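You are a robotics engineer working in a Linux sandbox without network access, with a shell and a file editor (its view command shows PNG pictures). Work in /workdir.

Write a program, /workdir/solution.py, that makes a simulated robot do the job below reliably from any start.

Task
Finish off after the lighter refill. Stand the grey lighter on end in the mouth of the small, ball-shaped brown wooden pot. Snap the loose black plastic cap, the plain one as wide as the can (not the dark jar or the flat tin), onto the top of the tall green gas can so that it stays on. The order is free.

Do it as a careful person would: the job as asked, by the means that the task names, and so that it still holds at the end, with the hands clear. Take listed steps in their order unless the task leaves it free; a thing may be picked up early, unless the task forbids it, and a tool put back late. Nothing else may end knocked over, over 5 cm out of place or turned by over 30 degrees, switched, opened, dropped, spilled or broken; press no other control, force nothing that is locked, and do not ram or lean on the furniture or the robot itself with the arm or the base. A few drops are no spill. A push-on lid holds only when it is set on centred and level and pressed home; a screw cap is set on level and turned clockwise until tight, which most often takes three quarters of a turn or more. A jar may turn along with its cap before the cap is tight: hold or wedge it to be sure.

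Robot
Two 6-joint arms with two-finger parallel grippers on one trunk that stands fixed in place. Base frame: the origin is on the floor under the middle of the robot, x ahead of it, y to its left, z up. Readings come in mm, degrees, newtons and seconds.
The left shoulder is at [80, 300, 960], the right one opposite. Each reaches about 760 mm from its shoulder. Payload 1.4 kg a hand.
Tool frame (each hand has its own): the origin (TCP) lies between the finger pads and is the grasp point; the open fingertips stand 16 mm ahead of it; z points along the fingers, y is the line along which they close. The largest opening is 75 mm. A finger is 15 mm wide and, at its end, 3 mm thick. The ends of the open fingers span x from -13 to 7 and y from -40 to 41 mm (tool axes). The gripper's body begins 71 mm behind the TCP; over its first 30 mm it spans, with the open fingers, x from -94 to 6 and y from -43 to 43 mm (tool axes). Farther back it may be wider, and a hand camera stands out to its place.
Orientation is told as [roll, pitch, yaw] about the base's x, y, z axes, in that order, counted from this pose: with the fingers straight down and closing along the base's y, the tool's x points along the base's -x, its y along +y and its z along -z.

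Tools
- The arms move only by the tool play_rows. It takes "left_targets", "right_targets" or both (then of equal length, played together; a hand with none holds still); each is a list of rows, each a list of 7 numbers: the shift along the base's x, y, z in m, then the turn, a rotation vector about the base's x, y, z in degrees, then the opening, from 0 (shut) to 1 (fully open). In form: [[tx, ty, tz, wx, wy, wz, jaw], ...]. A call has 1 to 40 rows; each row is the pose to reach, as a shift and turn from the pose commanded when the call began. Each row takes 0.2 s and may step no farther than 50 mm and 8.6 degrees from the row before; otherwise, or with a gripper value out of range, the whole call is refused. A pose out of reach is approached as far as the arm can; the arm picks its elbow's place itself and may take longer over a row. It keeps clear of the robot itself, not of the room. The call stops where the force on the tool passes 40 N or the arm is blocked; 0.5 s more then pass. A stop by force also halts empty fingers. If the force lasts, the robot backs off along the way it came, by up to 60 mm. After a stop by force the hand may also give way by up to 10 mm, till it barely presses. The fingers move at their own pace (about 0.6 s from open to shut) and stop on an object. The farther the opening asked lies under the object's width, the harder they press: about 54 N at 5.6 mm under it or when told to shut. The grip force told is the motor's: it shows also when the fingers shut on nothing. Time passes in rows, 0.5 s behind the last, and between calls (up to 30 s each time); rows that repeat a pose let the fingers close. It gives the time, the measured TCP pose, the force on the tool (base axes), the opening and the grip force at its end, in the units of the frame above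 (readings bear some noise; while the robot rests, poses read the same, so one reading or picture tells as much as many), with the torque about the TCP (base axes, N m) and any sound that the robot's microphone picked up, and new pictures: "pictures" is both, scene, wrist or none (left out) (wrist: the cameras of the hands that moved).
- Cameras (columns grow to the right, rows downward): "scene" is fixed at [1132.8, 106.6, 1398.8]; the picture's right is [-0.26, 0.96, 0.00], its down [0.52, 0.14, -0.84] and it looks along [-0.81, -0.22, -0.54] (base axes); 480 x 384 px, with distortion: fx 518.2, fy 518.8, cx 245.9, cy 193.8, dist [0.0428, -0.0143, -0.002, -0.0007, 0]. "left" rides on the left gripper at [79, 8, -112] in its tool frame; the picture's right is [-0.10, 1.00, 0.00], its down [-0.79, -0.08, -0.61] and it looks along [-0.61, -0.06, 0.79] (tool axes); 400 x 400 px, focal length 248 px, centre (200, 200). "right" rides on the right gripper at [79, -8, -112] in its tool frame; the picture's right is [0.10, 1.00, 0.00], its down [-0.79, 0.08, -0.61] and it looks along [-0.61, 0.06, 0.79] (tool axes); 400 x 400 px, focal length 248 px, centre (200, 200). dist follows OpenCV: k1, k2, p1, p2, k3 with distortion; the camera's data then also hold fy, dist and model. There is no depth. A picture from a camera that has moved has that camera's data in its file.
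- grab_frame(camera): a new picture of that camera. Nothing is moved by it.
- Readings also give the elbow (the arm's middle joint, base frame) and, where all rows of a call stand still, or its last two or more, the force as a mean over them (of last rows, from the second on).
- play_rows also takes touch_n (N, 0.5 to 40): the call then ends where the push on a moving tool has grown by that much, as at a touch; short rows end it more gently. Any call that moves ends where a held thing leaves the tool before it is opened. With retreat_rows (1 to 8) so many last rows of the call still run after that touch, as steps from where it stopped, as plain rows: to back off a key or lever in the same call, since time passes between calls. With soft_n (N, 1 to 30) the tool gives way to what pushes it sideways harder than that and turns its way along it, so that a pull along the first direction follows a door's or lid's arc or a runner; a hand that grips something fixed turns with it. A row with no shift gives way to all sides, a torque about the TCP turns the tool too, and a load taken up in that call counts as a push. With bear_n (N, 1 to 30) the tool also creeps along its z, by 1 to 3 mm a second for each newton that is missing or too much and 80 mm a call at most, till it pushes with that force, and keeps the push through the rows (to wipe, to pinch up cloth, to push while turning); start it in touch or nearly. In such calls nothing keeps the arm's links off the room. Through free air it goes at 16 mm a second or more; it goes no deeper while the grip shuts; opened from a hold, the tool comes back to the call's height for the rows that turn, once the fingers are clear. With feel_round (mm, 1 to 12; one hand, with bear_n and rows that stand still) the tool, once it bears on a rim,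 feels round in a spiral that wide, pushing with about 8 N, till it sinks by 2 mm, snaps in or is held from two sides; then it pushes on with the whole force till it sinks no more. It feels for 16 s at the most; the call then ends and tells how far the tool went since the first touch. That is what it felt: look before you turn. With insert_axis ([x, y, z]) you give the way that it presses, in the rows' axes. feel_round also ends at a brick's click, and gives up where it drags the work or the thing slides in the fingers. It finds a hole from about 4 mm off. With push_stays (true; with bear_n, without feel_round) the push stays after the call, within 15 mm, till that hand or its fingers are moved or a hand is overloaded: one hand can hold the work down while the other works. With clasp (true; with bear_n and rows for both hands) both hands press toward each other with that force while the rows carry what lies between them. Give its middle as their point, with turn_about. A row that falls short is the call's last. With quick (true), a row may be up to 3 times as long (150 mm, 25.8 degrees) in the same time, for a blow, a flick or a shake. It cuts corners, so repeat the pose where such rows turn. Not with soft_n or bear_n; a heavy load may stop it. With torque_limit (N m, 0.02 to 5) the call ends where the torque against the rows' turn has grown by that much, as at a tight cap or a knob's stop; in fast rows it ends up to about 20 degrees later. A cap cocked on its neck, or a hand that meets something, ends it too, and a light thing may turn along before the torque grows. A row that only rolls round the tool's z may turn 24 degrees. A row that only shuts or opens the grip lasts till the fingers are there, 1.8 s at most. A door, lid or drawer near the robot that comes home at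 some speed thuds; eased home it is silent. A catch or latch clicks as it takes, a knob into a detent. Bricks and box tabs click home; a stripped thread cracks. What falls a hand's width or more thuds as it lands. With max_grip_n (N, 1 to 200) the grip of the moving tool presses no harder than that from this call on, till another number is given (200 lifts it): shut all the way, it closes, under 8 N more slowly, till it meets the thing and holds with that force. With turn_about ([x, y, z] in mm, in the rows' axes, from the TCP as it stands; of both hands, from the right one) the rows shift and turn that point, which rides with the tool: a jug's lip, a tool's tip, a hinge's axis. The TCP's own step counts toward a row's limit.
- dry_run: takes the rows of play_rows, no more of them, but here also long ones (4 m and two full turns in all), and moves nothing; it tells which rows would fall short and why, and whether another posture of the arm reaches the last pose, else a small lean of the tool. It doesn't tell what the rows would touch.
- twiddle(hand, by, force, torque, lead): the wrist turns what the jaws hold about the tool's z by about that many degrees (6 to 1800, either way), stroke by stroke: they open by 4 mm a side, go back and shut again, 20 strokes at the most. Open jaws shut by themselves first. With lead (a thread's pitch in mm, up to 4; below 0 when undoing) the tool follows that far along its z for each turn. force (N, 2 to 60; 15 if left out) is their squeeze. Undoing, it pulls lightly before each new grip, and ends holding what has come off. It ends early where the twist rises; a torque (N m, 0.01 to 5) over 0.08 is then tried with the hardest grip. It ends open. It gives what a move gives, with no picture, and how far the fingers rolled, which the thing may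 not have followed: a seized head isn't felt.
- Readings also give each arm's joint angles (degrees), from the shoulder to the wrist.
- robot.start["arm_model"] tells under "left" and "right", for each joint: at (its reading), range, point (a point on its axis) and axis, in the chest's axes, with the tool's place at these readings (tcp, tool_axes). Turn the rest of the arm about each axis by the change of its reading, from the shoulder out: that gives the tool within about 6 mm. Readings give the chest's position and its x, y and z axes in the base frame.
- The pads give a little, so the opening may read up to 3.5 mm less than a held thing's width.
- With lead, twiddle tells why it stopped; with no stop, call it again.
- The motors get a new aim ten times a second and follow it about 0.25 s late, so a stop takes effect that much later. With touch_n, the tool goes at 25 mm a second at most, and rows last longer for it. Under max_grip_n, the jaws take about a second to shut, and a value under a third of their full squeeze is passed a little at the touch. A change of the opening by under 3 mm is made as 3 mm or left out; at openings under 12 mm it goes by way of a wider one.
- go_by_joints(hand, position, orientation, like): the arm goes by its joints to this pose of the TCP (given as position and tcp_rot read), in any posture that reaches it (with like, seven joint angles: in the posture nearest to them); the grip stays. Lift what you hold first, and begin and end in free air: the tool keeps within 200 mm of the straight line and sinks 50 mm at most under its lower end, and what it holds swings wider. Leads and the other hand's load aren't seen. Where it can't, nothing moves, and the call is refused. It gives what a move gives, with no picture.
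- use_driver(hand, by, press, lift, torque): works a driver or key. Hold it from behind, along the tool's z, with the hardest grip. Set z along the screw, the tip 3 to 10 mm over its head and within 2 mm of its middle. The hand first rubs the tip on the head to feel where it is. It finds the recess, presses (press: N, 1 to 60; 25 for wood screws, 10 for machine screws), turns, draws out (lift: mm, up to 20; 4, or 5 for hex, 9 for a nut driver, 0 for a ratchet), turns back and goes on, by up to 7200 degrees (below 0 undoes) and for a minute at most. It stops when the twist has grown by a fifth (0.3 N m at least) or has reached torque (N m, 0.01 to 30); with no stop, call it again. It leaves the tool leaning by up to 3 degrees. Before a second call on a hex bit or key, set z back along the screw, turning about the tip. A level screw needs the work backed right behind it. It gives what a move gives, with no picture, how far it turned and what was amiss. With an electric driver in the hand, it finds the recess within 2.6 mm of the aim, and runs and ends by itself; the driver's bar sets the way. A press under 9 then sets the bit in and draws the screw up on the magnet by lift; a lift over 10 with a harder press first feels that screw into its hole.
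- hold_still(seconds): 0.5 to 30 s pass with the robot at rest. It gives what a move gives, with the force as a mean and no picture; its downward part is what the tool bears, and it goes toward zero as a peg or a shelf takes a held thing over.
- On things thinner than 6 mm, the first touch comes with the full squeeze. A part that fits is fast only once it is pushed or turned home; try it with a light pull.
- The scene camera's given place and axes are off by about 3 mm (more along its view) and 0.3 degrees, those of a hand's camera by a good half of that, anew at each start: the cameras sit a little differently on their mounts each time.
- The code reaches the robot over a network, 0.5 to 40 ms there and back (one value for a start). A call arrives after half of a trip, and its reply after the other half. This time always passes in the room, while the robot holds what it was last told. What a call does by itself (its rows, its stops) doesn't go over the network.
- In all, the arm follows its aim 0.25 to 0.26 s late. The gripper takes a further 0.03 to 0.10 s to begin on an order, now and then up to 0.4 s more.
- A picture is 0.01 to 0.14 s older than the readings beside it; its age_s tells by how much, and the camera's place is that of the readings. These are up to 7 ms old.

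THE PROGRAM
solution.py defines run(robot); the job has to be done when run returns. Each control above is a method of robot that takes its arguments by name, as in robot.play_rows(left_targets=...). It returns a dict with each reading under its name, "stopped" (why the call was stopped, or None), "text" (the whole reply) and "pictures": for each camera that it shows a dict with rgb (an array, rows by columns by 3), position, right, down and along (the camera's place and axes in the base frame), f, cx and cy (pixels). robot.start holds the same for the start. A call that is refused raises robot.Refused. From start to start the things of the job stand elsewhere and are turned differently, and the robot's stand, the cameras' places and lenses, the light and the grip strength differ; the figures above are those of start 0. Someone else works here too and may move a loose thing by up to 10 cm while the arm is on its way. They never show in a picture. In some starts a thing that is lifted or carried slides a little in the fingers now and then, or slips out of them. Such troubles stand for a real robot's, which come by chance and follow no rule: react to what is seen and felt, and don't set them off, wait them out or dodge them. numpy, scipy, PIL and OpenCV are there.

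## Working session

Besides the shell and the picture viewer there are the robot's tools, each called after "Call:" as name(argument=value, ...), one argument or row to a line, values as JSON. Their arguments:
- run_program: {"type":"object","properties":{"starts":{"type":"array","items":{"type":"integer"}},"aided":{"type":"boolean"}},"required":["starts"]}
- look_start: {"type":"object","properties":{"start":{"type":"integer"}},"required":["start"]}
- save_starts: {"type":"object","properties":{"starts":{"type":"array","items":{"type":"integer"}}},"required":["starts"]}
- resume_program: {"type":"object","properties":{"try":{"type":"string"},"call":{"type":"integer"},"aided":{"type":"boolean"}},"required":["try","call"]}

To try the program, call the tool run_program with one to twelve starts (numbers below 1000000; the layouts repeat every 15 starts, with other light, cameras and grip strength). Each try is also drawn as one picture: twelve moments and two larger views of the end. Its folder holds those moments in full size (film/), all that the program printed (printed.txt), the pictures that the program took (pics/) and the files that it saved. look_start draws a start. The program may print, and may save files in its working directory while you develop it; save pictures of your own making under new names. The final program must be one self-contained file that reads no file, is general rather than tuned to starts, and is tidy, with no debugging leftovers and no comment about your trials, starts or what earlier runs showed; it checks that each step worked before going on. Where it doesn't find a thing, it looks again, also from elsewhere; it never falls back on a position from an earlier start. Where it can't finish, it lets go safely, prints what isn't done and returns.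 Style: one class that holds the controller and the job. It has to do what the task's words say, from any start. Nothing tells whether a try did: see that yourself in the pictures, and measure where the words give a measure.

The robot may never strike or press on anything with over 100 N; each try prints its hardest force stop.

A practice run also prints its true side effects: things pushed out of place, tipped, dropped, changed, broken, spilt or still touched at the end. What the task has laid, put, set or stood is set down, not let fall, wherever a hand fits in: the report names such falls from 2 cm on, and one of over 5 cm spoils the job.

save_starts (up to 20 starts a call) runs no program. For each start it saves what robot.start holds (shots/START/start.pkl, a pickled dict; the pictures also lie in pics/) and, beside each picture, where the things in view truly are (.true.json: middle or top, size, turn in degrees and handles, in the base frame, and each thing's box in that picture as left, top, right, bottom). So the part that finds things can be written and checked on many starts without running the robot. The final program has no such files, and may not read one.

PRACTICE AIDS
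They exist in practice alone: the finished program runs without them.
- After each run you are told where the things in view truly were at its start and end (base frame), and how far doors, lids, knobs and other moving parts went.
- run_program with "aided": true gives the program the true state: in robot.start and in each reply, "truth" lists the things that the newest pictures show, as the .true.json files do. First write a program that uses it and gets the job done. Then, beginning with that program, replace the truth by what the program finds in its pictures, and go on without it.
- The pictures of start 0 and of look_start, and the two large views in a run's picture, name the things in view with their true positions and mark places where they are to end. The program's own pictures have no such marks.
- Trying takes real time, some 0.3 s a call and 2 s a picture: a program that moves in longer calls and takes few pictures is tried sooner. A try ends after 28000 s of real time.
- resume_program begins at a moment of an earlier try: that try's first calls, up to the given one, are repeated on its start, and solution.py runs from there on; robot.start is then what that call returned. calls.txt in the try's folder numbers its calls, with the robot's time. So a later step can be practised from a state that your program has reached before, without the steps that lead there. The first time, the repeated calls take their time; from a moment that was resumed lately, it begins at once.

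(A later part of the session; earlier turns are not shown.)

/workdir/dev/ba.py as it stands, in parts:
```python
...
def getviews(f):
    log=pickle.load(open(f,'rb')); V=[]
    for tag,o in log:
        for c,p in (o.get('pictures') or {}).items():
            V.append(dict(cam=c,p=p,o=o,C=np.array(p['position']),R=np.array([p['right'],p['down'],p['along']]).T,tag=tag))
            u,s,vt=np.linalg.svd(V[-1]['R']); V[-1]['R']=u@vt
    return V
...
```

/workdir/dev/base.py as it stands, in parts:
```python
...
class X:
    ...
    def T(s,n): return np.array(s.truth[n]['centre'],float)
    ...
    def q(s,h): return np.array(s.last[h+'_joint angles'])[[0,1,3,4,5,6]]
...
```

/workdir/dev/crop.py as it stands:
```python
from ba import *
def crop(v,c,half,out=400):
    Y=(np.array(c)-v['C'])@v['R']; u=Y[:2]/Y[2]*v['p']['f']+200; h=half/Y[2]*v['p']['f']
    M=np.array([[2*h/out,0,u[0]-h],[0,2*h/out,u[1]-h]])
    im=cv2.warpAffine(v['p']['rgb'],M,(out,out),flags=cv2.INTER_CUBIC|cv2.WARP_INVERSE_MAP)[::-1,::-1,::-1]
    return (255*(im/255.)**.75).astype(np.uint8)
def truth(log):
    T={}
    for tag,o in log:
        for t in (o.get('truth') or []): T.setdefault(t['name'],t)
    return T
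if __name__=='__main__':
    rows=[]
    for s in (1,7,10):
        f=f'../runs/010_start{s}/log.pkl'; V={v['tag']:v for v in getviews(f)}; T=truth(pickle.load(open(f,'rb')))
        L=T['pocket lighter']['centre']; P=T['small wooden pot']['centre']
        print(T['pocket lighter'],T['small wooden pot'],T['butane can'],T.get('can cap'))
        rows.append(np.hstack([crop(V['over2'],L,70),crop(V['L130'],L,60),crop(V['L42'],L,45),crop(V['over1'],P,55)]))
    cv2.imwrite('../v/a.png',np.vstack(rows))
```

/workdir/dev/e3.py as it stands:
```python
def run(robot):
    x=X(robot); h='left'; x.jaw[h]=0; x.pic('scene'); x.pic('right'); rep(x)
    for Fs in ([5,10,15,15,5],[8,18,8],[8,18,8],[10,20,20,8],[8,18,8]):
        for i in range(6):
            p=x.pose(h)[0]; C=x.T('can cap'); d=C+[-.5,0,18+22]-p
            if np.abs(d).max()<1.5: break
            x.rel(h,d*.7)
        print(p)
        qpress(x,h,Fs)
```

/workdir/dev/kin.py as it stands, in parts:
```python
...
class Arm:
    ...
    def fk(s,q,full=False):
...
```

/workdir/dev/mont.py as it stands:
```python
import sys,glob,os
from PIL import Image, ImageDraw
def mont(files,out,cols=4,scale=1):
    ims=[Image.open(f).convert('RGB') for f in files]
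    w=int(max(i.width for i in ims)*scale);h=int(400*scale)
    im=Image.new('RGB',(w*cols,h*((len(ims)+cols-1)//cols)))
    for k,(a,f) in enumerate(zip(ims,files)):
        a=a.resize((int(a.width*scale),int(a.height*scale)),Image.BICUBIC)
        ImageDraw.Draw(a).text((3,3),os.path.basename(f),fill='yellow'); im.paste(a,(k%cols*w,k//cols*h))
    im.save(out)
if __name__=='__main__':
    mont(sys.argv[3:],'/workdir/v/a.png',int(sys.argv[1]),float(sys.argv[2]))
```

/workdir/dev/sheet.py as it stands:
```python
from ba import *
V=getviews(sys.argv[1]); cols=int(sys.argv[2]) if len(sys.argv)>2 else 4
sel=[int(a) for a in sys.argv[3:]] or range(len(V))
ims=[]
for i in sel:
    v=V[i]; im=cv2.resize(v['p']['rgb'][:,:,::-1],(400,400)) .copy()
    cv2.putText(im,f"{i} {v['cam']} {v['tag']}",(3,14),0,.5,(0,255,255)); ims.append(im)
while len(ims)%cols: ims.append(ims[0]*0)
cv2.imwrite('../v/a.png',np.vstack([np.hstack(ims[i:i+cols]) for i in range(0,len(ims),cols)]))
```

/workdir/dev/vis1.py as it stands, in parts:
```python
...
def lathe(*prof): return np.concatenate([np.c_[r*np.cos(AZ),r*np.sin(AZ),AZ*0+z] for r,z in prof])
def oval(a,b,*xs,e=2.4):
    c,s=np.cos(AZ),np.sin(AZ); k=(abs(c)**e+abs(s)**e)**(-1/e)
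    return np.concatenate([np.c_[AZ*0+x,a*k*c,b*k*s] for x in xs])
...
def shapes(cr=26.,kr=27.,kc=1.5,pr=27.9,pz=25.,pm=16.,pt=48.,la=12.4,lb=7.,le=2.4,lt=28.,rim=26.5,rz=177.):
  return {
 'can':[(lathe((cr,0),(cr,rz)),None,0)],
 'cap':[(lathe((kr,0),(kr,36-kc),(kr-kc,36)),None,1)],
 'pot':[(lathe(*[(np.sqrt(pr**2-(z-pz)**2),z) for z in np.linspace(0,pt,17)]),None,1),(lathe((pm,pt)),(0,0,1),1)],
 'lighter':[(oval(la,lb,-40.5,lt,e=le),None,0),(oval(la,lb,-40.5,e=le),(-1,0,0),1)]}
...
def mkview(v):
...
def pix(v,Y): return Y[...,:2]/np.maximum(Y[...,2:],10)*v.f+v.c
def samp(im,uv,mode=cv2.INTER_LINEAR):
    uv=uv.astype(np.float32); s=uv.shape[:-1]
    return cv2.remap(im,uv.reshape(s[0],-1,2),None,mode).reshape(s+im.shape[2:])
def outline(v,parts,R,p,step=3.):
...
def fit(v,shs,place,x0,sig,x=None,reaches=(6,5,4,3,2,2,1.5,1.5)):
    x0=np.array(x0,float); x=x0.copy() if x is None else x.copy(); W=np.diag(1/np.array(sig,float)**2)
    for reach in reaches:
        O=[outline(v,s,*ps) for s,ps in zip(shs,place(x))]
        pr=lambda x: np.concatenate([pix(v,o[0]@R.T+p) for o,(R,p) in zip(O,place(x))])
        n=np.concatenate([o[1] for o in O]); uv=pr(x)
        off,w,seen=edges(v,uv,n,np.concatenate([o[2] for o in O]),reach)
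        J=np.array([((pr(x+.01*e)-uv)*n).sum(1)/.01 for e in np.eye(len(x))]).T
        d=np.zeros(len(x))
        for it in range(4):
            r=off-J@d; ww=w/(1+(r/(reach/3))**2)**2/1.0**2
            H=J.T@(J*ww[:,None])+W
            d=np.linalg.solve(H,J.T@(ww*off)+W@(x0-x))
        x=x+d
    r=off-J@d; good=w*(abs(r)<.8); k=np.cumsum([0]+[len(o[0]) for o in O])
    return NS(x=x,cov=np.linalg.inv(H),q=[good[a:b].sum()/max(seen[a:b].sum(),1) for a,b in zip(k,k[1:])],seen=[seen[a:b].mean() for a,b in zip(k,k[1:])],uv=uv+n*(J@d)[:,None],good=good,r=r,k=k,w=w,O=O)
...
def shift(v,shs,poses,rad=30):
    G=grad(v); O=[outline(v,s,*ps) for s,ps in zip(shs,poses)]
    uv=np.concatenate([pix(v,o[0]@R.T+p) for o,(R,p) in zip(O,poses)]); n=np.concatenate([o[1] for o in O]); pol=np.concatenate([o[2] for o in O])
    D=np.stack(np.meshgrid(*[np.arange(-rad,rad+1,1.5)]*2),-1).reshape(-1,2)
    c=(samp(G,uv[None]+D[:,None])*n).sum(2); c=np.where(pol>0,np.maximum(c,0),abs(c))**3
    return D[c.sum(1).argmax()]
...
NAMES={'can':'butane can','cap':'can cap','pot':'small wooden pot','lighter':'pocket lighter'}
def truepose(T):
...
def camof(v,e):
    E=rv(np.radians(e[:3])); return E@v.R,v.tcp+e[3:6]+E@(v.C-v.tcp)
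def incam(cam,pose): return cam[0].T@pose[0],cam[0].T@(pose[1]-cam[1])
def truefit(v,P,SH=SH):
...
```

View /workdir/v/a.png

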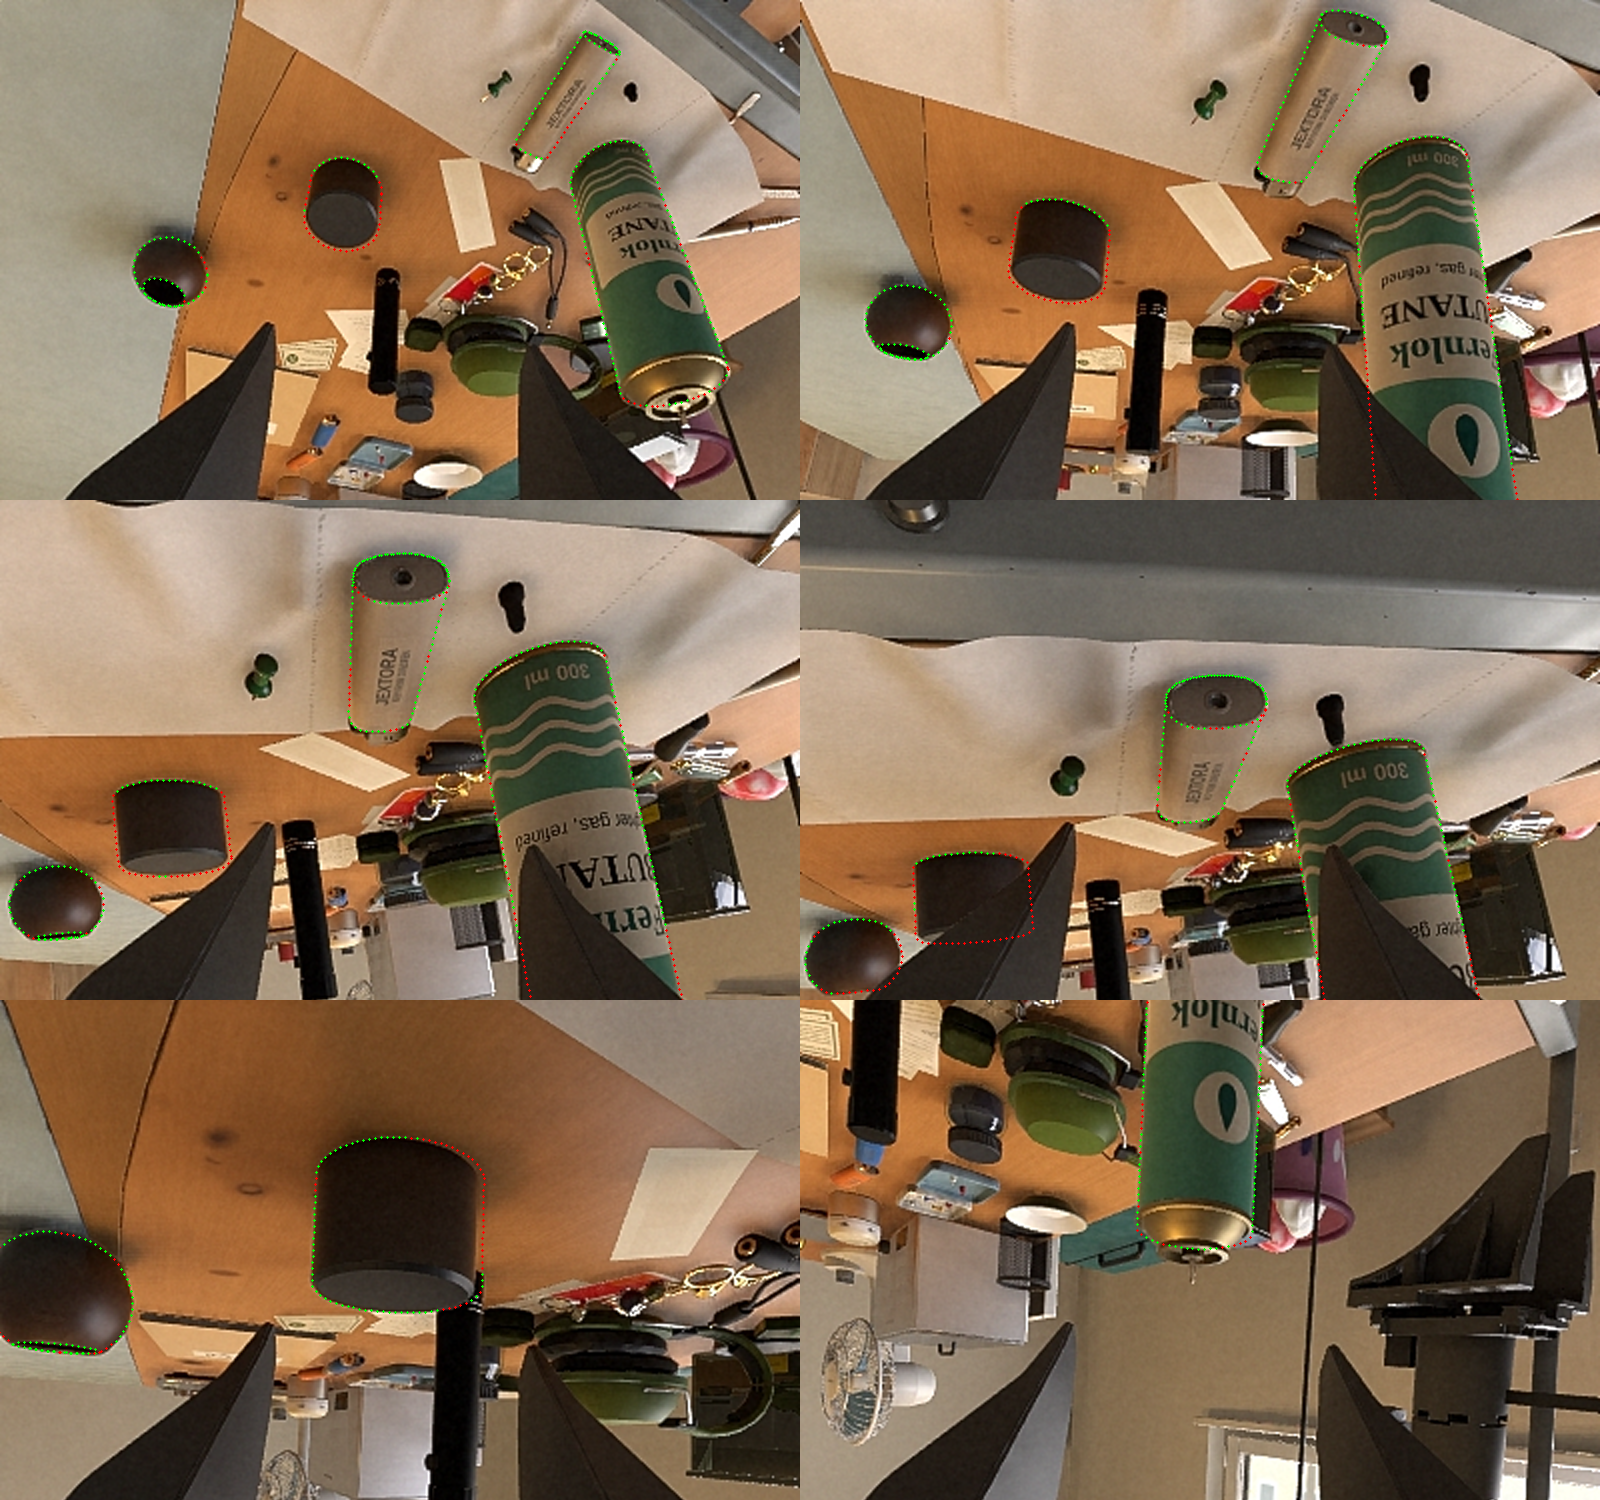

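```bash
cd /workdir/dev && cat > cal1.py <<'E'
from vis1 import *
import vis1
out={}
SH2=shapes(kr=26.5)
for s in (0,1,2,5,7,10,13,14):
    f=f'../runs/010_start{s}/log.pkl'; log=pickle.load(open(f,'rb')); P=truepose(truth(log))
    if 'cap' not in P: P['cap']=(np.eye(3),P['can'][1]+[101,-163,-.8])
    A={h:Arm(log[0][1],h) for h in ('left','right')}
    V=[mkview(v) for v in getviews(f)]; V=[v for v in V if v.cam!='scene' and v.tag not in('','S')]
    for v in V:
        v.q=np.array(v.o[v.cam+'_joint angles'])[[0,1,3,4,5,6]]
        a,B,Pt,Ax=A[v.cam].fk(v.q,True); v.J=np.r_[Ax.T,np.cross(Ax,a-Pt).T*np.pi/180]
    R=[]
    for h in A:
        H=np.eye(6)/2.**2; b=np.zeros(6)
        for tag in (['over2','L130','over1','L60','L42','K90','K50','C140','P130','P100'] if h=='right' else ['lover','lC']):
            v=[v for v in V if v.tag==tag][0]
            ks=[k for k in P if (lambda Y:Y[2]>40 and np.abs(Y[:2]/Y[2]).max()<1.)(v.R.T@(P[k][1]+[0,0,100 if k=='can' else 10]-v.C))]
            if tag in('over2','lover'): F,ks=truefit(v,P,SH2)
            else:
                shs=[SH2[k] for k in ks]; place=lambda x:[incam(camof(v,x),P[k]) for k in ks]
                x=v.J@np.linalg.solve(H,b); x0=x.copy()
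                D=shift(v,shs,place(x),12); w=np.degrees(v.R@np.r_[D[1]/v.f[1],-D[0]/v.f[0],0])*.85
                x[:3]+=w; x[3:]+=-np.cross(np.radians(w),v.C-v.tcp)
                F=fit(v,shs,place,x0,[2]*3+[5]*3,x,reaches=(6,5,4,3,3,2,2,1.5,1.5))
            W=np.linalg.inv(F.cov+np.diag(np.array([.4]*3+[1.5]*3)**2)); H+=v.J.T@W@v.J; b+=v.J.T@W@F.x
            v.F=F; v.ks=ks; R.append(v)
        d=np.linalg.solve(H,b); print(s,h,'offsets',d,np.sqrt(np.diag(np.linalg.inv(H))))
        for v in R:
            if v.cam==h and s in (0,2,13): print(f'   {v.tag:6}',v.F.x,'res',v.F.x-v.J@d,np.round(v.F.q,1))
    out[s]=(R,P)
pickle.dump(out,open('cal1.pkl','wb'))
E
time python cal1.py
```

```text
0 left offsets [-0.1  0.4 -0.   0.6  1.2  1.9] [0.2 0.5 0.9 0.6 0.3 0.3]
   lover  [ 1.   0.7  2.1  0.   3.2 -3. ] res [ 0.  -0.1 -0.1  1.6  0.1 -0.9] [0.8 1.  1.  0.8]
   lC     [ 0.4  0.9  2.4 -2.1  3.4 -3.5] res [-0.   0.1  0.1 -1.3  0.1  0.3] [0.7 0.3 1.  0.8]
0 right offsets [-1.2  2.7 -3.3  5.8 -1.3 -1.2] [0.1 0.2 0.3 0.3 0.2 0.2]
   over2  [ -3.7   6.2   0.1  -4.4  -6.1 -11.7] res [-1.8  1.3 -0.3  3.9  7.1 -2.6] [0.9 0.3 0.6 0.7]
   L130   [ -3.    4.2   0.2   0.1 -13.9 -14.7] res [-0.2 -0.4 -0.2  3.7 -0.4 -0.1] [0.6 0.5 0.6]
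   over1  [-0.3  5.1  0.2 -5.4 -4.8 -3.6] res [-0.2 -0.2 -0.1  4.5  3.2  1. ] [0.6 0.4 0.4 0.7]
   L60    [ -3.4   4.7   0.7   3.2 -16.5 -16.6] res [-0.3  0.3  0.2  4.7 -3.7  1.8] [0.6 1.  0.8]
   L42    [ -3.8   5.3  -0.6   0.8 -15.5 -16.4] res [-0.6  0.9 -1.2  3.  -2.1  2.3] [0.7 0.  0.8]
   K90    [ -1.5   6.2   0.8  -1.6 -12.9 -14. ] res [ 0.5  1.5  0.2  1.1 -0.7  6. ] [0.8]
   K50    [ -2.5   6.5   0.7  -6.3 -13.4 -15.5] res [-0.5  1.8  0.2 -1.6  0.4  5.8] [0.9]
   C140   [ -4.7   5.3   0.1   0.9 -15.6 -21.9] res [-1.4  1.4 -0.5 -0.3 -4.7 -4.8] [0.6]
   P130   [ -0.5   6.6   1.6   1.8  -1.4 -17. ] res [ 0.4  1.5  1.1  3.   6.  -1.4] [0.5 0.8]
   P100   [ -2.    3.5   0.6  -3.5   0.1 -20. ] res [-0.9 -1.6  0.2 -4.4  8.3  0.8] [0.7 0.5]
1 left offsets [ 0.1 -0.7  0.3 -0.1 -0.1 -1.3] [0.2 0.5 0.7 0.6 0.3 0.3]
1 right offsets [ 0.4 -0.4  0.1  1.6  1.3  0.8] [0.1 0.1 0.3 0.3 0.2 0.2]
2 left offsets [ 1.1 -1.4  0.6 -2.   1.5  2. ] [0.2 0.5 0.9 0.6 0.4 0.3]
   lover  [ 0.1 -3.8  1.2  2.2 -3.4  5.4] res [-0.2 -0.9 -0.1 -1.6  0.8  0. ] [0.9 0.9 0.8 0.8]
   lC     [-0.8 -2.5  1.6  0.8 -8.1  9.3] res [ 0.2  0.1  0.2 -0.7 -0.3 -1.1] [0.6 0.6 0.9 0.8]
2 right offsets [-1.4 -3.4  4.7 -3.7 -3.7  1.7] [0.1 0.1 0.3 0.3 0.2 0.2]
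   over2  [ 4.7 -0.6 -1.8 -4.8  3.1  5.4] res [ 0.  -0.6 -0.2 -5.2  2.3 -1.2] [0.8 0.6 0.  0.6]
   L130   [ 2.4  1.6 -2.8 -2.9  3.7  2.6] res [-2.5  1.6 -1.9  2.6  6.5 -1.1] [0.3 0.2 0.  0.3]
   over1  [ 4.5 -2.  -2.4 -3.4  2.   5.2] res [ 0.1 -0.5 -0.4 -0.1  0.2  3.7] [0.8 0.5 0.9 0.8]
   L60    [ 4.5 -0.2  0.4 -5.8 -4.3  4.5] res [-0.2 -0.3  0.5  0.6  0.5 -3.6] [0.8 0.8 0.8]
   L42    [ 4.5 -0.   0.2 -4.8 -5.3  3.5] res [-0.2 -0.2  0.4  0.8 -0.8 -6.1] [0.9 1.  0.8]
   K90    [ 3.8  0.1 -0.2 -7.9 -4.7 13.1] res [-0.5  1.  -0.5 -0.4 -1.1  4.4] [0.9]
   K50    [ 4.   0.5 -0.2 -7.1 -7.7 10.6] res [-0.4  1.4 -0.4 -1.5 -3.9 -0.9] [0.9]
   C140   [ 3.9  1.2  1.6 -9.2 -0.6  1.9] res [-0.4  0.7  1.2 -2.5  4.4 -1.8] [0.8]
   P130   [ 4.  -3.5  0.6 -9.2 -1.7  9.7] res [ 0.4 -1.4 -0.1  1.7 -1.4  4.4] [0.7 0.8]
   P100   [  3.3  -3.9   1.2 -13.2  -3.7  13.9] res [ 0.  -1.8 -0.  -1.  -2.2  3.3] [0.8]
5 left offsets [-3.1  2.  -1.9  3.4 -4.2  1.8] [0.2 0.5 0.8 0.6 0.4 0.4]Traceback (most recent call last):
  File "/workdir/dev/cal1.py", line 23, in <module>
    D=shift(v,shs,place(x),12); w=np.degrees(v.R@np.r_[D[1]/v.f[1],-D[0]/v.f[0],0])*.85
  File "/workdir/dev/vis1.py", line 79, in shift
    uv=np.concatenate([pix(v,o[0]@R.T+p) for o,(R,p) in zip(O,poses)]); n=np.concatenate([o[1] for o in O]); pol=np.concatenate([o[2] for o in O])
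ValueError: need at least one array to concatenate

real	0m6.883s
user	0m6.595s
sys	0m0.406s
```

```bash
cd /workdir/dev && cat > cal1.py <<'E'
from vis1 import *
out={}
SH2=shapes(kr=26.5)
for s in (0,1,2,5,7,10,13,14):
    f=f'../runs/010_start{s}/log.pkl'; log=pickle.load(open(f,'rb')); P=truepose(truth(log))
    if 'cap' not in P: P['cap']=(np.eye(3),P['can'][1]+[101,-163,-.8])
    A={h:Arm(log[0][1],h) for h in ('left','right')}
    V=[mkview(v) for v in getviews(f)]; V=[v for v in V if v.cam!='scene' and v.tag not in('','S')]
    R=[]; rng=np.random.default_rng(0)
    for v in V:
        v.q=np.array(v.o[v.cam+'_joint angles'])[[0,1,3,4,5,6]]
        a,B,Pt,Ax=A[v.cam].fk(v.q,True); v.J=np.r_[Ax.T,np.cross(Ax,a-Pt).T*np.pi/180]; v.B=B
    for h in A:
        H=np.eye(6)/2.**2; b=np.zeros(6)
        for tag in (['over2','over1','L130','L60','L42','K90','K50','C140','P130','P100'] if h=='right' else ['lover','lC']):
            v=[v for v in V if v.tag==tag][0]; x0=v.J@np.linalg.solve(H,b); cam=camof(v,x0)
            def vis(k):
                X,n,_=outline(v,SH2[k],*incam(cam,P[k])); Rr,p=incam(cam,P[k]); return p[2]>20 and samp(v.free,pix(v,X@Rr.T+p),0).mean()>.3
            ks=[k for k in P if vis(k)]
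            if not ks: continue
            shs=[SH2[k] for k in ks]; place=lambda x:[incam(camof(v,x),P[k]) for k in ks]; best=None
            C=v.J@np.linalg.inv(H)@v.J.T+np.diag(np.array([1]*3+[3]*3)**2)
            for tr in range(8):
                x=x0.copy() if tr==0 else rng.multivariate_normal(x0,C)
                for _ in range(2):
                    D=shift(v,shs,place(x),20); w=np.degrees(v.R@np.r_[D[1]/v.f[1],-D[0]/v.f[0],0])*.85
                    x[:3]+=w; x[3:]+=-np.cross(np.radians(w),v.C-v.tcp)
                F=fit(v,shs,place,x0,np.sqrt(np.diag(C))*2,x,reaches=(6,6,5,4,3,3,2,2,1.5,1.5))
                if best is None or F.good.sum()>best.good.sum(): best=F
            F=best
            W=np.linalg.inv(F.cov+np.diag(np.array([.4]*3+[1.5]*3)**2)); H+=v.J.T@W@v.J; b+=v.J.T@W@F.x
            v.F=F; v.ks=ks; R.append(v)
    out[s]=(R,P)
pickle.dump(out,open('cal1.pkl','wb'))
E
time python cal1.py
cat > cal2.py <<'E'
from vis1 import *
import vis1
D=pickle.load(open('cal1.pkl','rb'))
par=dict(cr=26.,kr=26.5,kc=1.5,kh=36.,kt=0.,pr=27.9,pz=25.,pm=16.,pt=48.,la=12.4,lb=7.,le=2.4,lt=28.,l0=40.5,cb=0.,pe=1.)
def mk(cr,kr,kc,kh,kt,pr,pz,pm,pt,la,lb,le,lt,l0,cb,pe):
  return {
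 'can':[(lathe((cr,cb),(cr,177)),None,0)],
 'cap':[(lathe((kr,0),(kr-kt,kh-kc),(kr-kt-kc,kh)),None,1)],
 'pot':[(lathe(*[(np.sqrt(pr**2-(pe*(z-pz))**2),z) for z in np.linspace(0,pt,17)]),None,1),(lathe((pm,pt)),(0,0,1),1)],
 'lighter':[(oval(la,lb,-l0,lt,e=le),None,0),(oval(la,lb,-l0,e=le),(-1,0,0),1)]}
from scipy.spatial import cKDTree
g=float(sys.argv[1]); names=list(par); bias=np.zeros(4)
for s,(R,P) in D.items():
    for v in R: v.lin=cv2.GaussianBlur((v.img.astype(np.float32)+8)**g/(g*100**(g-1))*.05,(0,0),.6)
for it in range(4):
    SH=mk(**par); SP=[mk(**{**par,n:par[n]+.05}) for n in names]; n_=len(names)+4
    Hs=np.diag([1/2**2]*len(names)+[1e-2]*4); bs=np.zeros(n_); Q={k:[] for k in NAMES}
    for s,(R,P) in D.items():
        for v in R:
            shs=[SH[k] for k in v.ks]; place=lambda x:[incam(camof(v,x),P[k]) for k in v.ks]
            F=v.F=fit(v,shs,place,v.F.x,[2]*3+[5]*3,reaches=(3,2,2))
            n=np.concatenate([o[1] for o in F.O]); pr=lambda x: np.concatenate([pix(v,o[0]@R.T+p) for o,(R,p) in zip(F.O,place(x))])
            uv=pr(F.x); J=np.array([((pr(F.x+.01*e)-uv)*n).sum(1)/.01 for e in np.eye(6)]).T
            Js=np.zeros((len(uv),n_))
            for j,(k,(Rr,p)) in enumerate(zip(v.ks,place(F.x))):
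                a,b=F.k[j:j+2]; Js[a:b,len(names)+list(NAMES).index(k)]=1; Q[k].append(F.q[j])
                for part in range(len(SH[k])):
                    base=pix(v,SH[k][part][0]@Rr.T+p); h0=(base@n[a:b].T).max(0); on=abs(h0-(uv[a:b]*n[a:b]).sum(1))<.15
                    for i,S in enumerate(SP):
                        Js[a:b,i]=np.where(on&(Js[a:b,i]==0),((pix(v,S[k][part][0]@Rr.T+p)@n[a:b].T).max(0)-h0)/.05,Js[a:b,i])
            w=F.w/(1+(F.r/1.)**2)**2; Hc=J.T@(J*w[:,None])+np.diag(1/np.array([2]*3+[5]*3)**2); X=J.T@(Js*w[:,None])
            Hs+=Js.T@(Js*w[:,None])-X.T@np.linalg.solve(Hc,X); bs+=Js.T@(w*F.r)-X.T@np.linalg.solve(Hc,J.T@(w*F.r))
    d=np.linalg.solve(Hs,bs)
    for n,x in zip(names,d): par[n]+=x
    print({k:round(float(x),2) for k,x in par.items()},'bias px',np.round(d[-4:],2).tolist(),{k:round(float(np.median(q)),2) for k,q in Q.items()})
print(dict(zip(names,np.round(np.sqrt(np.diag(np.linalg.inv(Hs))),2).tolist())))
pickle.dump(D,open(f'cal2_{sys.argv[1]}.pkl','wb'))
E
python cal2.py 0.5 & python cal2.py 1 > /tmp/o1; wait; cat /tmp/o1
```

```text
{'cr': 26.15, 'kr': 26.24, 'kc': 1.79, 'kh': 36.46, 'kt': 0.06, 'pr': 27.67, 'pz': 25.86, 'pm': 16.23, 'pt': 48.77, 'la': 12.45, 'lb': 6.93, 'le': 2.36, 'lt': 28.98, 'l0': 40.0, 'cb': -0.28, 'pe': 0.98} bias px [-0.27, -0.43, -0.16, -0.11] {'can': 0.76, 'cap': 0.67, 'pot': 0.83, 'lighter': 0.76}
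{'cr': 26.27, 'kr': 26.13, 'kc': 1.87, 'kh': 36.56, 'kt': 0.1, 'pr': 27.73, 'pz': 26.17, 'pm': 16.56, 'pt': 49.1, 'la': 12.45, 'lb': 6.92, 'le': 2.34, 'lt': 29.23, 'l0': 39.87, 'cb': -0.38, 'pe': 0.97} bias px [-0.3, -0.41, -0.27, -0.09] {'can': 0.75, 'cap': 0.75, 'pot': 0.89, 'lighter': 0.79}
{'cr': 26.38, 'kr': 26.09, 'kc': 1.86, 'kh': 36.56, 'kt': 0.12, 'pr': 27.83, 'pz': 26.26, 'pm': 16.91, 'pt': 49.26, 'la': 12.46, 'lb': 6.93, 'le': 2.34, 'lt': 29.26, 'l0': 39.87, 'cb': -0.42, 'pe': 0.97} bias px [-0.33, -0.4, -0.34, -0.11] {'can': 0.75, 'cap': 0.83, 'pot': 0.87, 'lighter': 0.78}
{'cr': 26.45, 'kr': 26.11, 'kc': 1.85, 'kh': 36.6, 'kt': 0.15, 'pr': 27.92, 'pz': 26.43, 'pm': 17.21, 'pt': 49.42, 'la': 12.47, 'lb': 6.94, 'le': 2.34, 'lt': 29.25, 'l0': 39.87, 'cb': -0.44, 'pe': 0.96} bias px [-0.35, -0.41, -0.39, -0.11] {'can': 0.74, 'cap': 0.86, 'pot': 0.89, 'lighter': 0.78}
{'cr': 0.09, 'kr': 0.18, 'kc': 0.29, 'kh': 0.26, 'kt': 0.14, 'pr': 0.11, 'pz': 0.19, 'pm': 0.1, 'pt': 0.21, 'la': 0.05, 'lb': 0.05, 'le': 0.04, 'lt': 0.15, 'l0': 0.08, 'cb': 0.13, 'pe': 0.0}
{'cr': 26.12, 'kr': 26.19, 'kc': 1.81, 'kh': 36.39, 'kt': 0.06, 'pr': 27.56, 'pz': 25.91, 'pm': 16.21, 'pt': 48.81, 'la': 12.45, 'lb': 6.96, 'le': 2.36, 'lt': 28.94, 'l0': 39.97, 'cb': -0.33, 'pe': 0.98} bias px [-0.24, -0.37, -0.03, -0.1] {'can': 0.78, 'cap': 0.68, 'pot': 0.87, 'lighter': 0.77}
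{'cr': 26.29, 'kr': 26.09, 'kc': 1.87, 'kh': 36.47, 'kt': 0.1, 'pr': 27.56, 'pz': 26.31, 'pm': 16.52, 'pt': 49.25, 'la': 12.46, 'lb': 6.95, 'le': 2.33, 'lt': 29.17, 'l0': 39.86, 'cb': -0.49, 'pe': 0.97} bias px [-0.35, -0.37, -0.14, -0.08] {'can': 0.77, 'cap': 0.85, 'pot': 0.9, 'lighter': 0.78}
{'cr': 26.41, 'kr': 26.05, 'kc': 1.92, 'kh': 36.53, 'kt': 0.11, 'pr': 27.61, 'pz': 26.54, 'pm': 16.82, 'pt': 49.51, 'la': 12.46, 'lb': 6.96, 'le': 2.33, 'lt': 29.17, 'l0': 39.86, 'cb': -0.54, 'pe': 0.96} bias px [-0.37, -0.36, -0.19, -0.08] {'can': 0.76, 'cap': 0.88, 'pot': 0.92, 'lighter': 0.78}
{'cr': 26.42, 'kr': 26.0, 'kc': 1.92, 'kh': 36.51, 'kt': 0.12, 'pr': 27.6, 'pz': 26.69, 'pm': 16.98, 'pt': 49.64, 'la': 12.45, 'lb': 6.95, 'le': 2.33, 'lt': 29.11, 'l0': 39.9, 'cb': -0.55, 'pe': 0.95} bias px [-0.3, -0.32, -0.19, -0.07] {'can': 0.74, 'cap': 0.89, 'pot': 0.91, 'lighter': 0.77}
{'cr': 0.09, 'kr': 0.17, 'kc': 0.28, 'kh': 0.25, 'kt': 0.13, 'pr': 0.1, 'pz': 0.19, 'pm': 0.1, 'pt': 0.2, 'la': 0.05, 'lb': 0.05, 'le': 0.04, 'lt': 0.15, 'l0': 0.08, 'cb': 0.13, 'pe': 0.0}
real	1m2.966s
user	1m3.539s
sys	0m1.627s
```

```bash
cd /workdir/dev && python - <<'E'
s=open('vis1.py').read()
s=s.replace("        J=np.array([((pr(x+.01*e)","        off=off+np.concatenate([o[2]*0+(.1 if len(s_)==2 and s_[0][2]==0 else .33) for o,s_ in zip(O,shs)])\n        J=np.array([((pr(x+.01*e)")
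open('vis1.py','w').write(s)
s=open('cal2.py').read()
s=s.replace("par=dict(cr=26.,kr=26.5,kc=1.5,kh=36.,kt=0.,pr=27.9,pz=25.,pm=16.,pt=48.,la=12.4,lb=7.,le=2.4,lt=28.,l0=40.5,cb=0.,pe=1.)","par=dict(cr=26.4,kr=26.2,kc=1.8,kh=36.4,kt=0.,pr=27.9,pz=26.,pm=17.,pt=49.,la=12.45,lb=7.,le=2.35,lt=29.,l0=40.,cb=-.4,pe=.97)").replace("range(4):\n    SH","range(6):\n    SH").replace("[1e-2]*4","[1e4]*4")
open('cal2.py','w').write(s)
E
python cal2.py 0.5 | tail -4
cat > cal3.py <<'E'
from vis1 import *
D=pickle.load(open('cal2_0.5.pkl','rb'))
def tool(v):
    return np.block([[v.B,np.zeros((3,3))],[np.zeros((3,3)),v.B]])
for name,Jf,sg in (('world',lambda v:np.eye(6),[3]*3+[8]*3),('tool',tool,[3]*3+[8]*3),('joints',lambda v:v.J,[2.5]*6),
   ('joints+tool',lambda v:np.c_[v.J,tool(v)],[2.5]*6+[1.5]*3+[3]*3),('joints+scale',lambda v:np.c_[v.J,v.J*(v.q-[0,60,80,10,90,0])/100],[2.5]*6+[3]*6),
   ('joints+tool+world',lambda v:np.c_[v.J,tool(v),np.eye(6)],[2.5]*6+[1.5]*3+[3]*3+[.5]*3+[3]*3)):
    chi=0;n=0;ld=0;res=[];ds=[]
    for s,(R,P) in D.items():
        R=[v for v in R if v.cam=='right' and max(v.F.q)>.7]
        J=np.concatenate([Jf(v) for v in R]); y=np.concatenate([v.F.x for v in R])
        from scipy.linalg import block_diag
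        N=block_diag(*[v.F.cov+np.diag(np.array([.3]*3+[1.2]*3)**2) for v in R]); S=J@np.diag(np.square(sg))@J.T+N
        chi+=y@np.linalg.solve(S,y); ld+=np.linalg.slogdet(S)[1]; n+=len(y); d=np.diag(np.square(sg))@J.T@np.linalg.solve(S,y); ds.append(d)
        r=(y-J@d).reshape(-1,6); res+=[(s,v.tag,x) for v,x in zip(R,r)]
    print(name,'chi/n',round(chi/n,2),'nll',round((chi+ld)/2),'rms',np.sqrt(np.mean([x**2 for _,t,x in res if t[0] in 'oL'],0)))
    if name in('joints','joints+tool'):
        print(np.array(ds))
        for t in ('over1','over2','L130','L60','L42','K90','K50','C140','P130','P100'): a=np.array([x for _,tt,x in res if tt==t]); print('  ',t,a.mean(0),a.std(0))
E
python cal3.py
```

```text
{'cr': 26.2, 'kr': 25.73, 'kc': 1.81, 'kh': 36.22, 'kt': 0.12, 'pr': 27.51, 'pz': 26.44, 'pm': 17.1, 'pt': 49.34, 'la': 12.4, 'lb': 6.87, 'le': 2.32, 'lt': 29.26, 'l0': 39.85, 'cb': -0.46, 'pe': 0.95} bias px [-0.0, 0.0, -0.0, -0.0] {'can': 0.78, 'cap': 0.98, 'pot': 0.92, 'lighter': 0.79}
{'cr': 26.19, 'kr': 25.73, 'kc': 1.8, 'kh': 36.2, 'kt': 0.13, 'pr': 27.5, 'pz': 26.42, 'pm': 17.11, 'pt': 49.33, 'la': 12.39, 'lb': 6.87, 'le': 2.33, 'lt': 29.27, 'l0': 39.85, 'cb': -0.46, 'pe': 0.94} bias px [-0.0, 0.0, -0.0, -0.0] {'can': 0.77, 'cap': 0.98, 'pot': 0.92, 'lighter': 0.79}
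{'cr': 26.18, 'kr': 25.73, 'kc': 1.79, 'kh': 36.19, 'kt': 0.13, 'pr': 27.49, 'pz': 26.41, 'pm': 17.12, 'pt': 49.31, 'la': 12.39, 'lb': 6.87, 'le': 2.33, 'lt': 29.28, 'l0': 39.84, 'cb': -0.46, 'pe': 0.94} bias px [-0.0, 0.0, -0.0, -0.0] {'can': 0.77, 'cap': 0.98, 'pot': 0.93, 'lighter': 0.79}
{'cr': 0.03, 'kr': 0.05, 'kc': 0.26, 'kh': 0.17, 'kt': 0.13, 'pr': 0.06, 'pz': 0.17, 'pm': 0.06, 'pt': 0.19, 'la': 0.04, 'lb': 0.04, 'le': 0.04, 'lt': 0.13, 'l0': 0.07, 'cb': 0.11, 'pe': 0.0}
world chi/n 6.96 nll 1706 rms [0.9 0.7 0.8 6.  3.9 5.1]
tool chi/n 6.06 nll 1495 rms [0.9 0.8 0.8 5.4 4.5 4.2]
joints chi/n 3.46 nll 898 rms [0.6 0.8 0.6 4.1 3.4 2.6]
[[-1.1  3.3 -5.6  8.2 -1.6 -2.3]
 [ 0.5  0.  -0.3  1.4  1.4  0.5]
 [-1.5 -2.7  3.8 -3.2 -4.1  1.1]
 [ 0.4 -1.5  2.2 -1.8  1.1  3.2]
 [-0.3 -0.2  0.5  0.1 -1.2 -0.4]
 [-0.6  1.6 -2.3  3.9  0.4 -1.9]
 [ 0.   3.6 -5.2  6.2  2.2 -3.7]
 [ 0.3 -0.7  0.9 -0.4  1.   1. ]]
   over1 [ 0.  -1.1 -0.3 -1.6  1.8  3.2] [0.8 0.8 0.5 3.2 5.1 2.6]
   over2 [-0.4 -0.5  0.1 -2.5  2.5 -0.1] [0.5 0.8 0.9 6.2 2.3 2.1]
   L130 [-0.4  0.2  0.   1.5 -0.8 -0.3] [0.3 0.3 0.3 3.6 1.  2.9]
   L60 [-0.4  0.1  0.   2.1 -2.1  0.1] [0.3 0.2 0.2 1.8 2.3 1.3]
   L42 [-0.4  0.2 -0.4  1.2 -2.  -0.7] [0.7 0.3 0.7 1.4 1.4 1.5]
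   K90 [-0.1  0.3 -0.   1.5  0.4  1.7] [0.5 0.2 0.5 1.1 1.3 1.1]
   K50 [-0.2 -0.1  0.1  0.2 -0.4  0.3] [0.4 0.3 0.5 1.3 1.1 1.1]
   C140 [-0.4  0.2  0.1 -0.6  0.1 -5.8] [1.2 0.9 0.4 2.4 1.8 4.1]
   P130 [ 0.2 -0.2  0.5 -0.8  2.8  0.4] [0.2 0.8 0.5 1.1 3.1 3.7]
   P100 [ 0.2  0.1  0.1 -0.1  3.3  0.3] [0.3 0.5 0.4 2.3 4.  1.7]
joints+tool chi/n 2.64 nll 751 rms [0.6 0.7 0.6 2.8 2.5 2.3]
[[ -1.8   2.1  -4.8  10.4  -3.2  -1.6   1.1  -2.6  -1.2  -6.    3.    7.7]
 [  0.1   0.6  -0.6   2.1   0.9   0.6   0.2  -0.8  -0.3  -4.2   2.9  -3. ]
 [ -1.7  -3.    3.4  -1.8  -6.2   0.2   1.8  -1.5   0.8  -0.2  -4.    3.7]
 [  0.2  -0.7   0.9  -0.6   0.2   2.3   0.6  -1.1   0.8   0.3   0.2  -2.1]
 [ -0.6  -0.4   0.9   0.3  -1.9  -0.3   0.6  -0.3  -0.3  -1.5   1.    1.2]
 [ -1.    1.7  -1.8   4.8  -0.9  -1.4   1.1  -1.3  -0.8  -8.8   1.8  -0.5]
 [ -0.1   3.1  -3.9   7.1   2.2  -2.4  -0.1  -1.   -1.4 -10.9   2.8   1.9]
 [  0.2  -0.8   0.9   0.3   0.6   0.7   0.2  -0.7   0.2  -2.3   0.4   1. ]]
   over1 [-0.2 -1.  -0.3 -1.   0.3  3.4] [0.7 0.7 0.5 2.6 4.1 2.4]
   over2 [-0.5 -0.5  0.1 -1.9  1.8  0.1] [0.4 0.5 0.9 4.2 2.1 1.6]
   L130 [-0.   0.2  0.1  0.9 -0.4 -0.1] [0.3 0.3 0.3 2.9 1.  2.4]
   L60 [ 0.2  0.   0.2  1.  -1.   0.2] [0.4 0.3 0.2 0.7 1.5 0.5]
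   L42 [ 0.2  0.1 -0.2  0.1 -0.8 -0.7] [0.7 0.3 0.7 0.7 0.6 0.6]
   K90 [-0.2  0.5 -0.   1.7 -0.2  1.6] [0.4 0.4 0.5 1.2 1.1 0.9]
   K50 [-0.3  0.1  0.1  0.3 -1.   0.1] [0.2 0.3 0.5 1.3 0.7 0.7]
   C140 [-0.5  0.3  0.1 -0.3 -0.4 -5.8] [1.  0.8 0.3 2.4 2.4 4.1]
   P130 [ 0.2 -0.1  0.4 -0.4  1.8  0.7] [0.2 0.5 0.5 1.3 2.1 3.5]
   P100 [0.2 0.3 0.1 0.2 2.4 0.4] [0.3 0.3 0.4 1.4 2.9 1.7]
joints+scale chi/n 2.12 nll 668 rms [0.5 0.8 0.6 3.4 2.3 2.4]
joints+tool+world chi/n 1.97 nll 612 rms [0.5 0.6 0.5 2.9 2.2 2.1]
```

```bash
cd /workdir/dev
cat > col.py <<'E'
from vis1 import *
import json
D=pickle.load(open('cal2_0.5.pkl','rb'))
def stats(v,cam,P,k,out):
    R,p=incam(cam,P[k])
    if p[2]<30: return
    m=np.zeros(v.free.shape,np.uint8); pts=SH[k][0][0]
    cv2.fillConvexPoly(m,cv2.convexHull(pix(v,pts@R.T+p).astype(np.int32)),1); m=cv2.erode(m,np.ones((5,5),np.uint8))*v.free
    if m.sum()<60: return
    c=cv2.GaussianBlur(v.img,(0,0),1)[m>0].astype(float)+4
    if k=='can': g=np.log(c[:,1]/c[:,0]); c=c[g>np.median(g)]
    out.setdefault(k,[]).append(np.r_[np.percentile(c.mean(1)-4,[10,50,90]),100*np.median(np.log(c[:,0]/c[:,1])),100*np.median(np.log(c[:,2]/c[:,1])),np.percentile(v.img.mean(2),[50,90])])
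o={}
for s,(R,P) in D.items():
    for v in R:
        for k in v.ks: stats(v,camof(v,v.F.x),P,k,o)
for k,a in o.items(): print(k,len(a));print(np.percentile(a,[0,5,50,95,100],axis=0))
o={}
for s in range(15):
    st=pickle.load(open(f'../shots/{s}/start.pkl','rb')); p=st['pictures']['scene']
    v=mkview(dict(cam='scene',p=p,o=st,C=np.array(p['position']),R=np.array([p['right'],p['down'],p['along']]).T,tag=''))
    import glob; t=json.load(open(glob.glob(f'../shots/{s}/pics/*scene.true.json')[0])); t=t['things'] if isinstance(t,dict) else t
    P=truepose({x['name']:x for x in t})
    for k in P: stats(v,(v.R,v.C),P,k,o)
for k,a in o.items(): print('scene',k,len(a));print(np.percentile(a,[0,20,50,80,100],axis=0))
E
python col.py; python mont.py 5 .66 ../shots/{0..14}/pics/*scene.png
```

```text
can 54
[[ 23.3  31.3  50.1 -51.1 -45.5  66.  127. ]
 [ 26.2  34.2  54.7 -45.9 -40.2  71.  128.9]
 [ 38.7  52.2  74.2 -26.6 -31.5  88.2 148. ]
 [ 84.2 128.1 177.6  -3.8  -9.8 109.8 175.8]
 [ 87.  136.7 196.3  14.2  -9.1 124.3 181. ]]
pot 46
[[  1.    2.    9.   19.6 -29.7  70.3 122.7]
 [  1.3   6.2  42.5  23.3 -26.2  76.6 127.6]
 [  4.   33.2  62.2  30.9 -22.3  97.8 144.5]
 [ 30.5  45.5  86.2  40.5 -17.3 116.5 175. ]
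 [ 38.   52.  107.   43.5 -15.9 124.3 181. ]]
lighter 49
[[ 33.7  60.   81.3  11.5 -34.8  63.7 127. ]
 [ 37.3  68.3  90.   14.1 -31.8  69.1 128.5]
 [ 65.  101.7 120.3  19.9 -25.4  86.7 145.3]
 [120.5 151.5 178.   23.1 -18.1 110.3 174.4]
 [134.3 160.7 190.5  25.2 -17.8 113.7 181. ]]
cap 66
[[ 11.   15.3  25.7   6.7 -56.   66.3 127. ]
 [ 11.7  16.8  32.5  16.6 -42.2  72.4 128.4]
 [ 16.7  28.7  48.2  31.5 -27.3  91.  145.8]
 [ 25.2  52.6  66.6  40.5 -16.4 110.9 174.8]
 [ 29.8  62.7  80.   44.6  -7.2 124.3 181. ]]
scene can 15
[[ 44.3  56.7  64.5 -35.8 -51.5  67.3 130. ]
 [ 49.4  57.7  70.  -24.9 -46.5  79.6 136. ]
 [ 54.3  62.3  76.9 -18.2 -44.6  85.7 143.3]
 [ 58.2  72.2  92.5 -13.7 -33.2  90.7 150. ]
 [ 66.3  98.  164.3  -1.5  -7.   95.7 152.7]]
scene pot 15
[[  3.3  28.8  39.7  31.4 -43.3  67.3 130. ]
 [  4.5  31.7  45.6  33.5 -37.4  79.6 136. ]
 [  5.8  33.7  50.   37.7 -32.9  85.7 143.3]
 [  9.1  36.4  63.9  39.9 -27.8  90.7 150. ]
 [ 12.7  43.3  83.6  42.8 -13.   95.7 152.7]]
scene lighter 15
[[ 73.7  87.8 100.   18.1 -34.4  67.3 130. ]
 [ 78.4  94.7 108.4  19.5 -31.1  79.6 136. ]
 [ 85.7 102.  120.7  20.7 -27.8  85.7 143.3]
 [ 96.9 109.  124.1  23.  -25.   90.7 150. ]
 [ 98.3 111.5 143.   24.8 -21.   95.7 152.7]]
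scene cap 2
[[ 17.   33.3  38.   18.2 -32.9  67.3 130. ]
 [ 17.9  36.6  41.8  19.6 -29.8  70.3 130.3]
 [ 19.2  41.5  47.5  21.7 -25.1  74.8 130.8]
 [ 20.5  46.4  53.2  23.8 -20.3  79.3 131.3]
 [ 21.3  49.7  57.   25.1 -17.2  82.3 131.7]]
```

View /workdir/v/a.png

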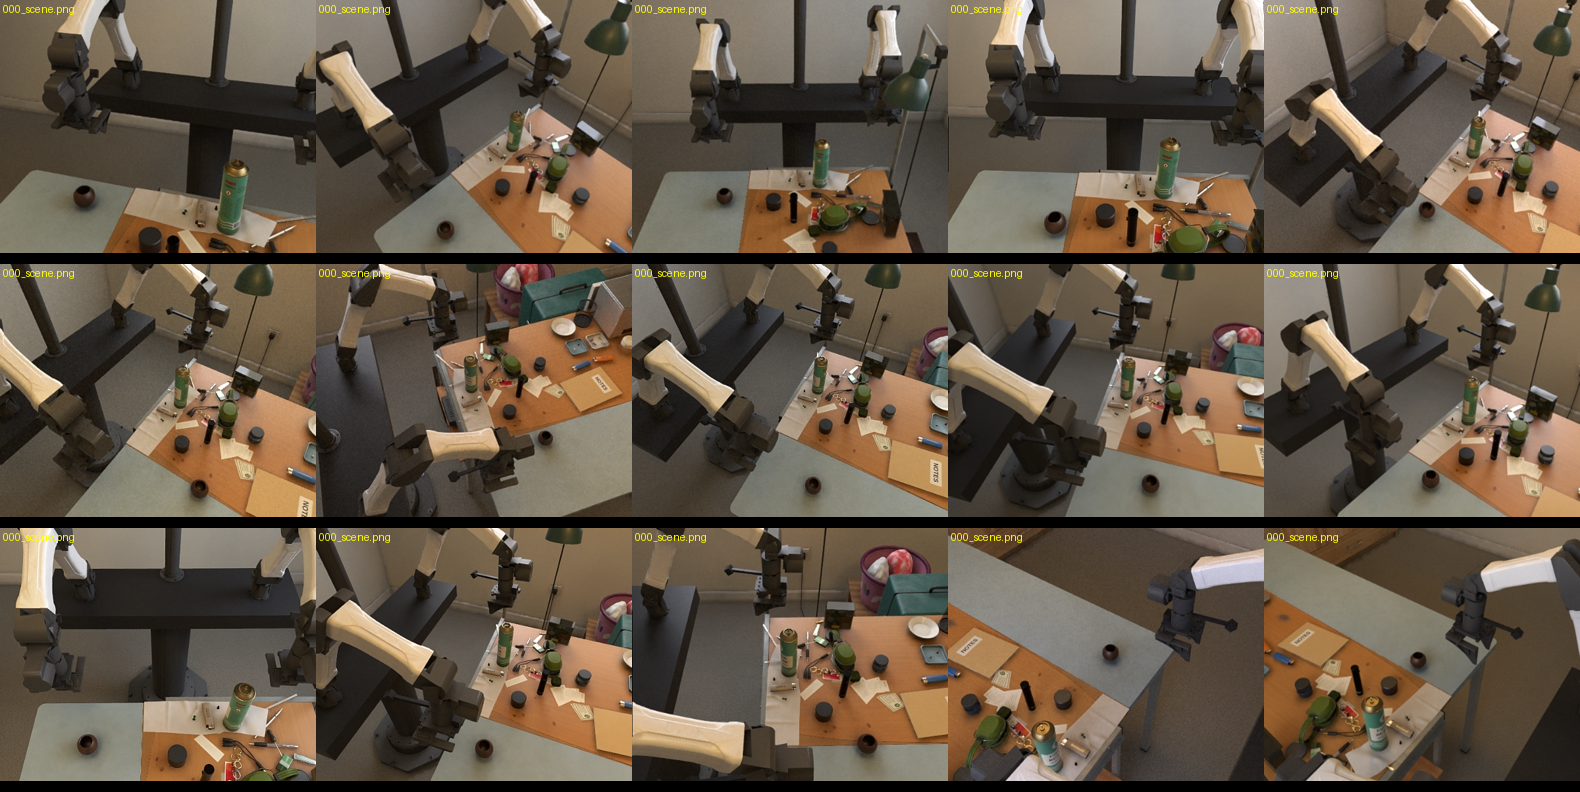

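```bash
cd /workdir/dev && cat > t1.py <<'E'
from vis1 import *
D=pickle.load(open('cal2_0.5.pkl','rb'))
def zoom(v,cam,c,half,rings,out=530):
    Y=(np.array(c)-cam[1])@cam[0]; u=pix(v,Y); h=half/Y[2]*v.f[0]; k=2*h/out
    M=np.array([[k,0,u[0]-h],[0,k,u[1]-h]])
    im=(255*(cv2.warpAffine(v.img,M,(out,out),flags=cv2.INTER_CUBIC|cv2.WARP_INVERSE_MAP)[:,:,::-1]/255.)**.75).astype(np.uint8).copy()
    for X in rings:
        for a,b in (pix(v,(X-cam[1])@cam[0])-(u-h))/k: cv2.circle(im,(int(a),int(b)),1,(255,0,255),-1)
    return im[::-1,::-1]
ims=[]
for s in (1,5,7):
    R,P=D[s]
    for v in R:
        if v.tag in('C140','lC'): ims.append(zoom(v,camof(v,v.F.x),P['can'][1]+[0,0,183],36,[lathe((26.1,175),(16,192))[::2]+P['can'][1]]))
cv2.imwrite('../v/a.png',np.vstack([np.hstack(ims[::2]),np.hstack(ims[1::2])]))
E
python t1.py; cp ../v/a.png ../v/b.png; python sheet.py ../runs/005_start4/log.pkl 6; python -c "
import cv2;a=cv2.imread('../v/a.png');print(a.shape);cv2.imwrite('../v/a.png',cv2.resize(a,None,fx=.66,fy=.66,interpolation=cv2.INTER_AREA))"
```

```text
(2000, 2400, 3)
```

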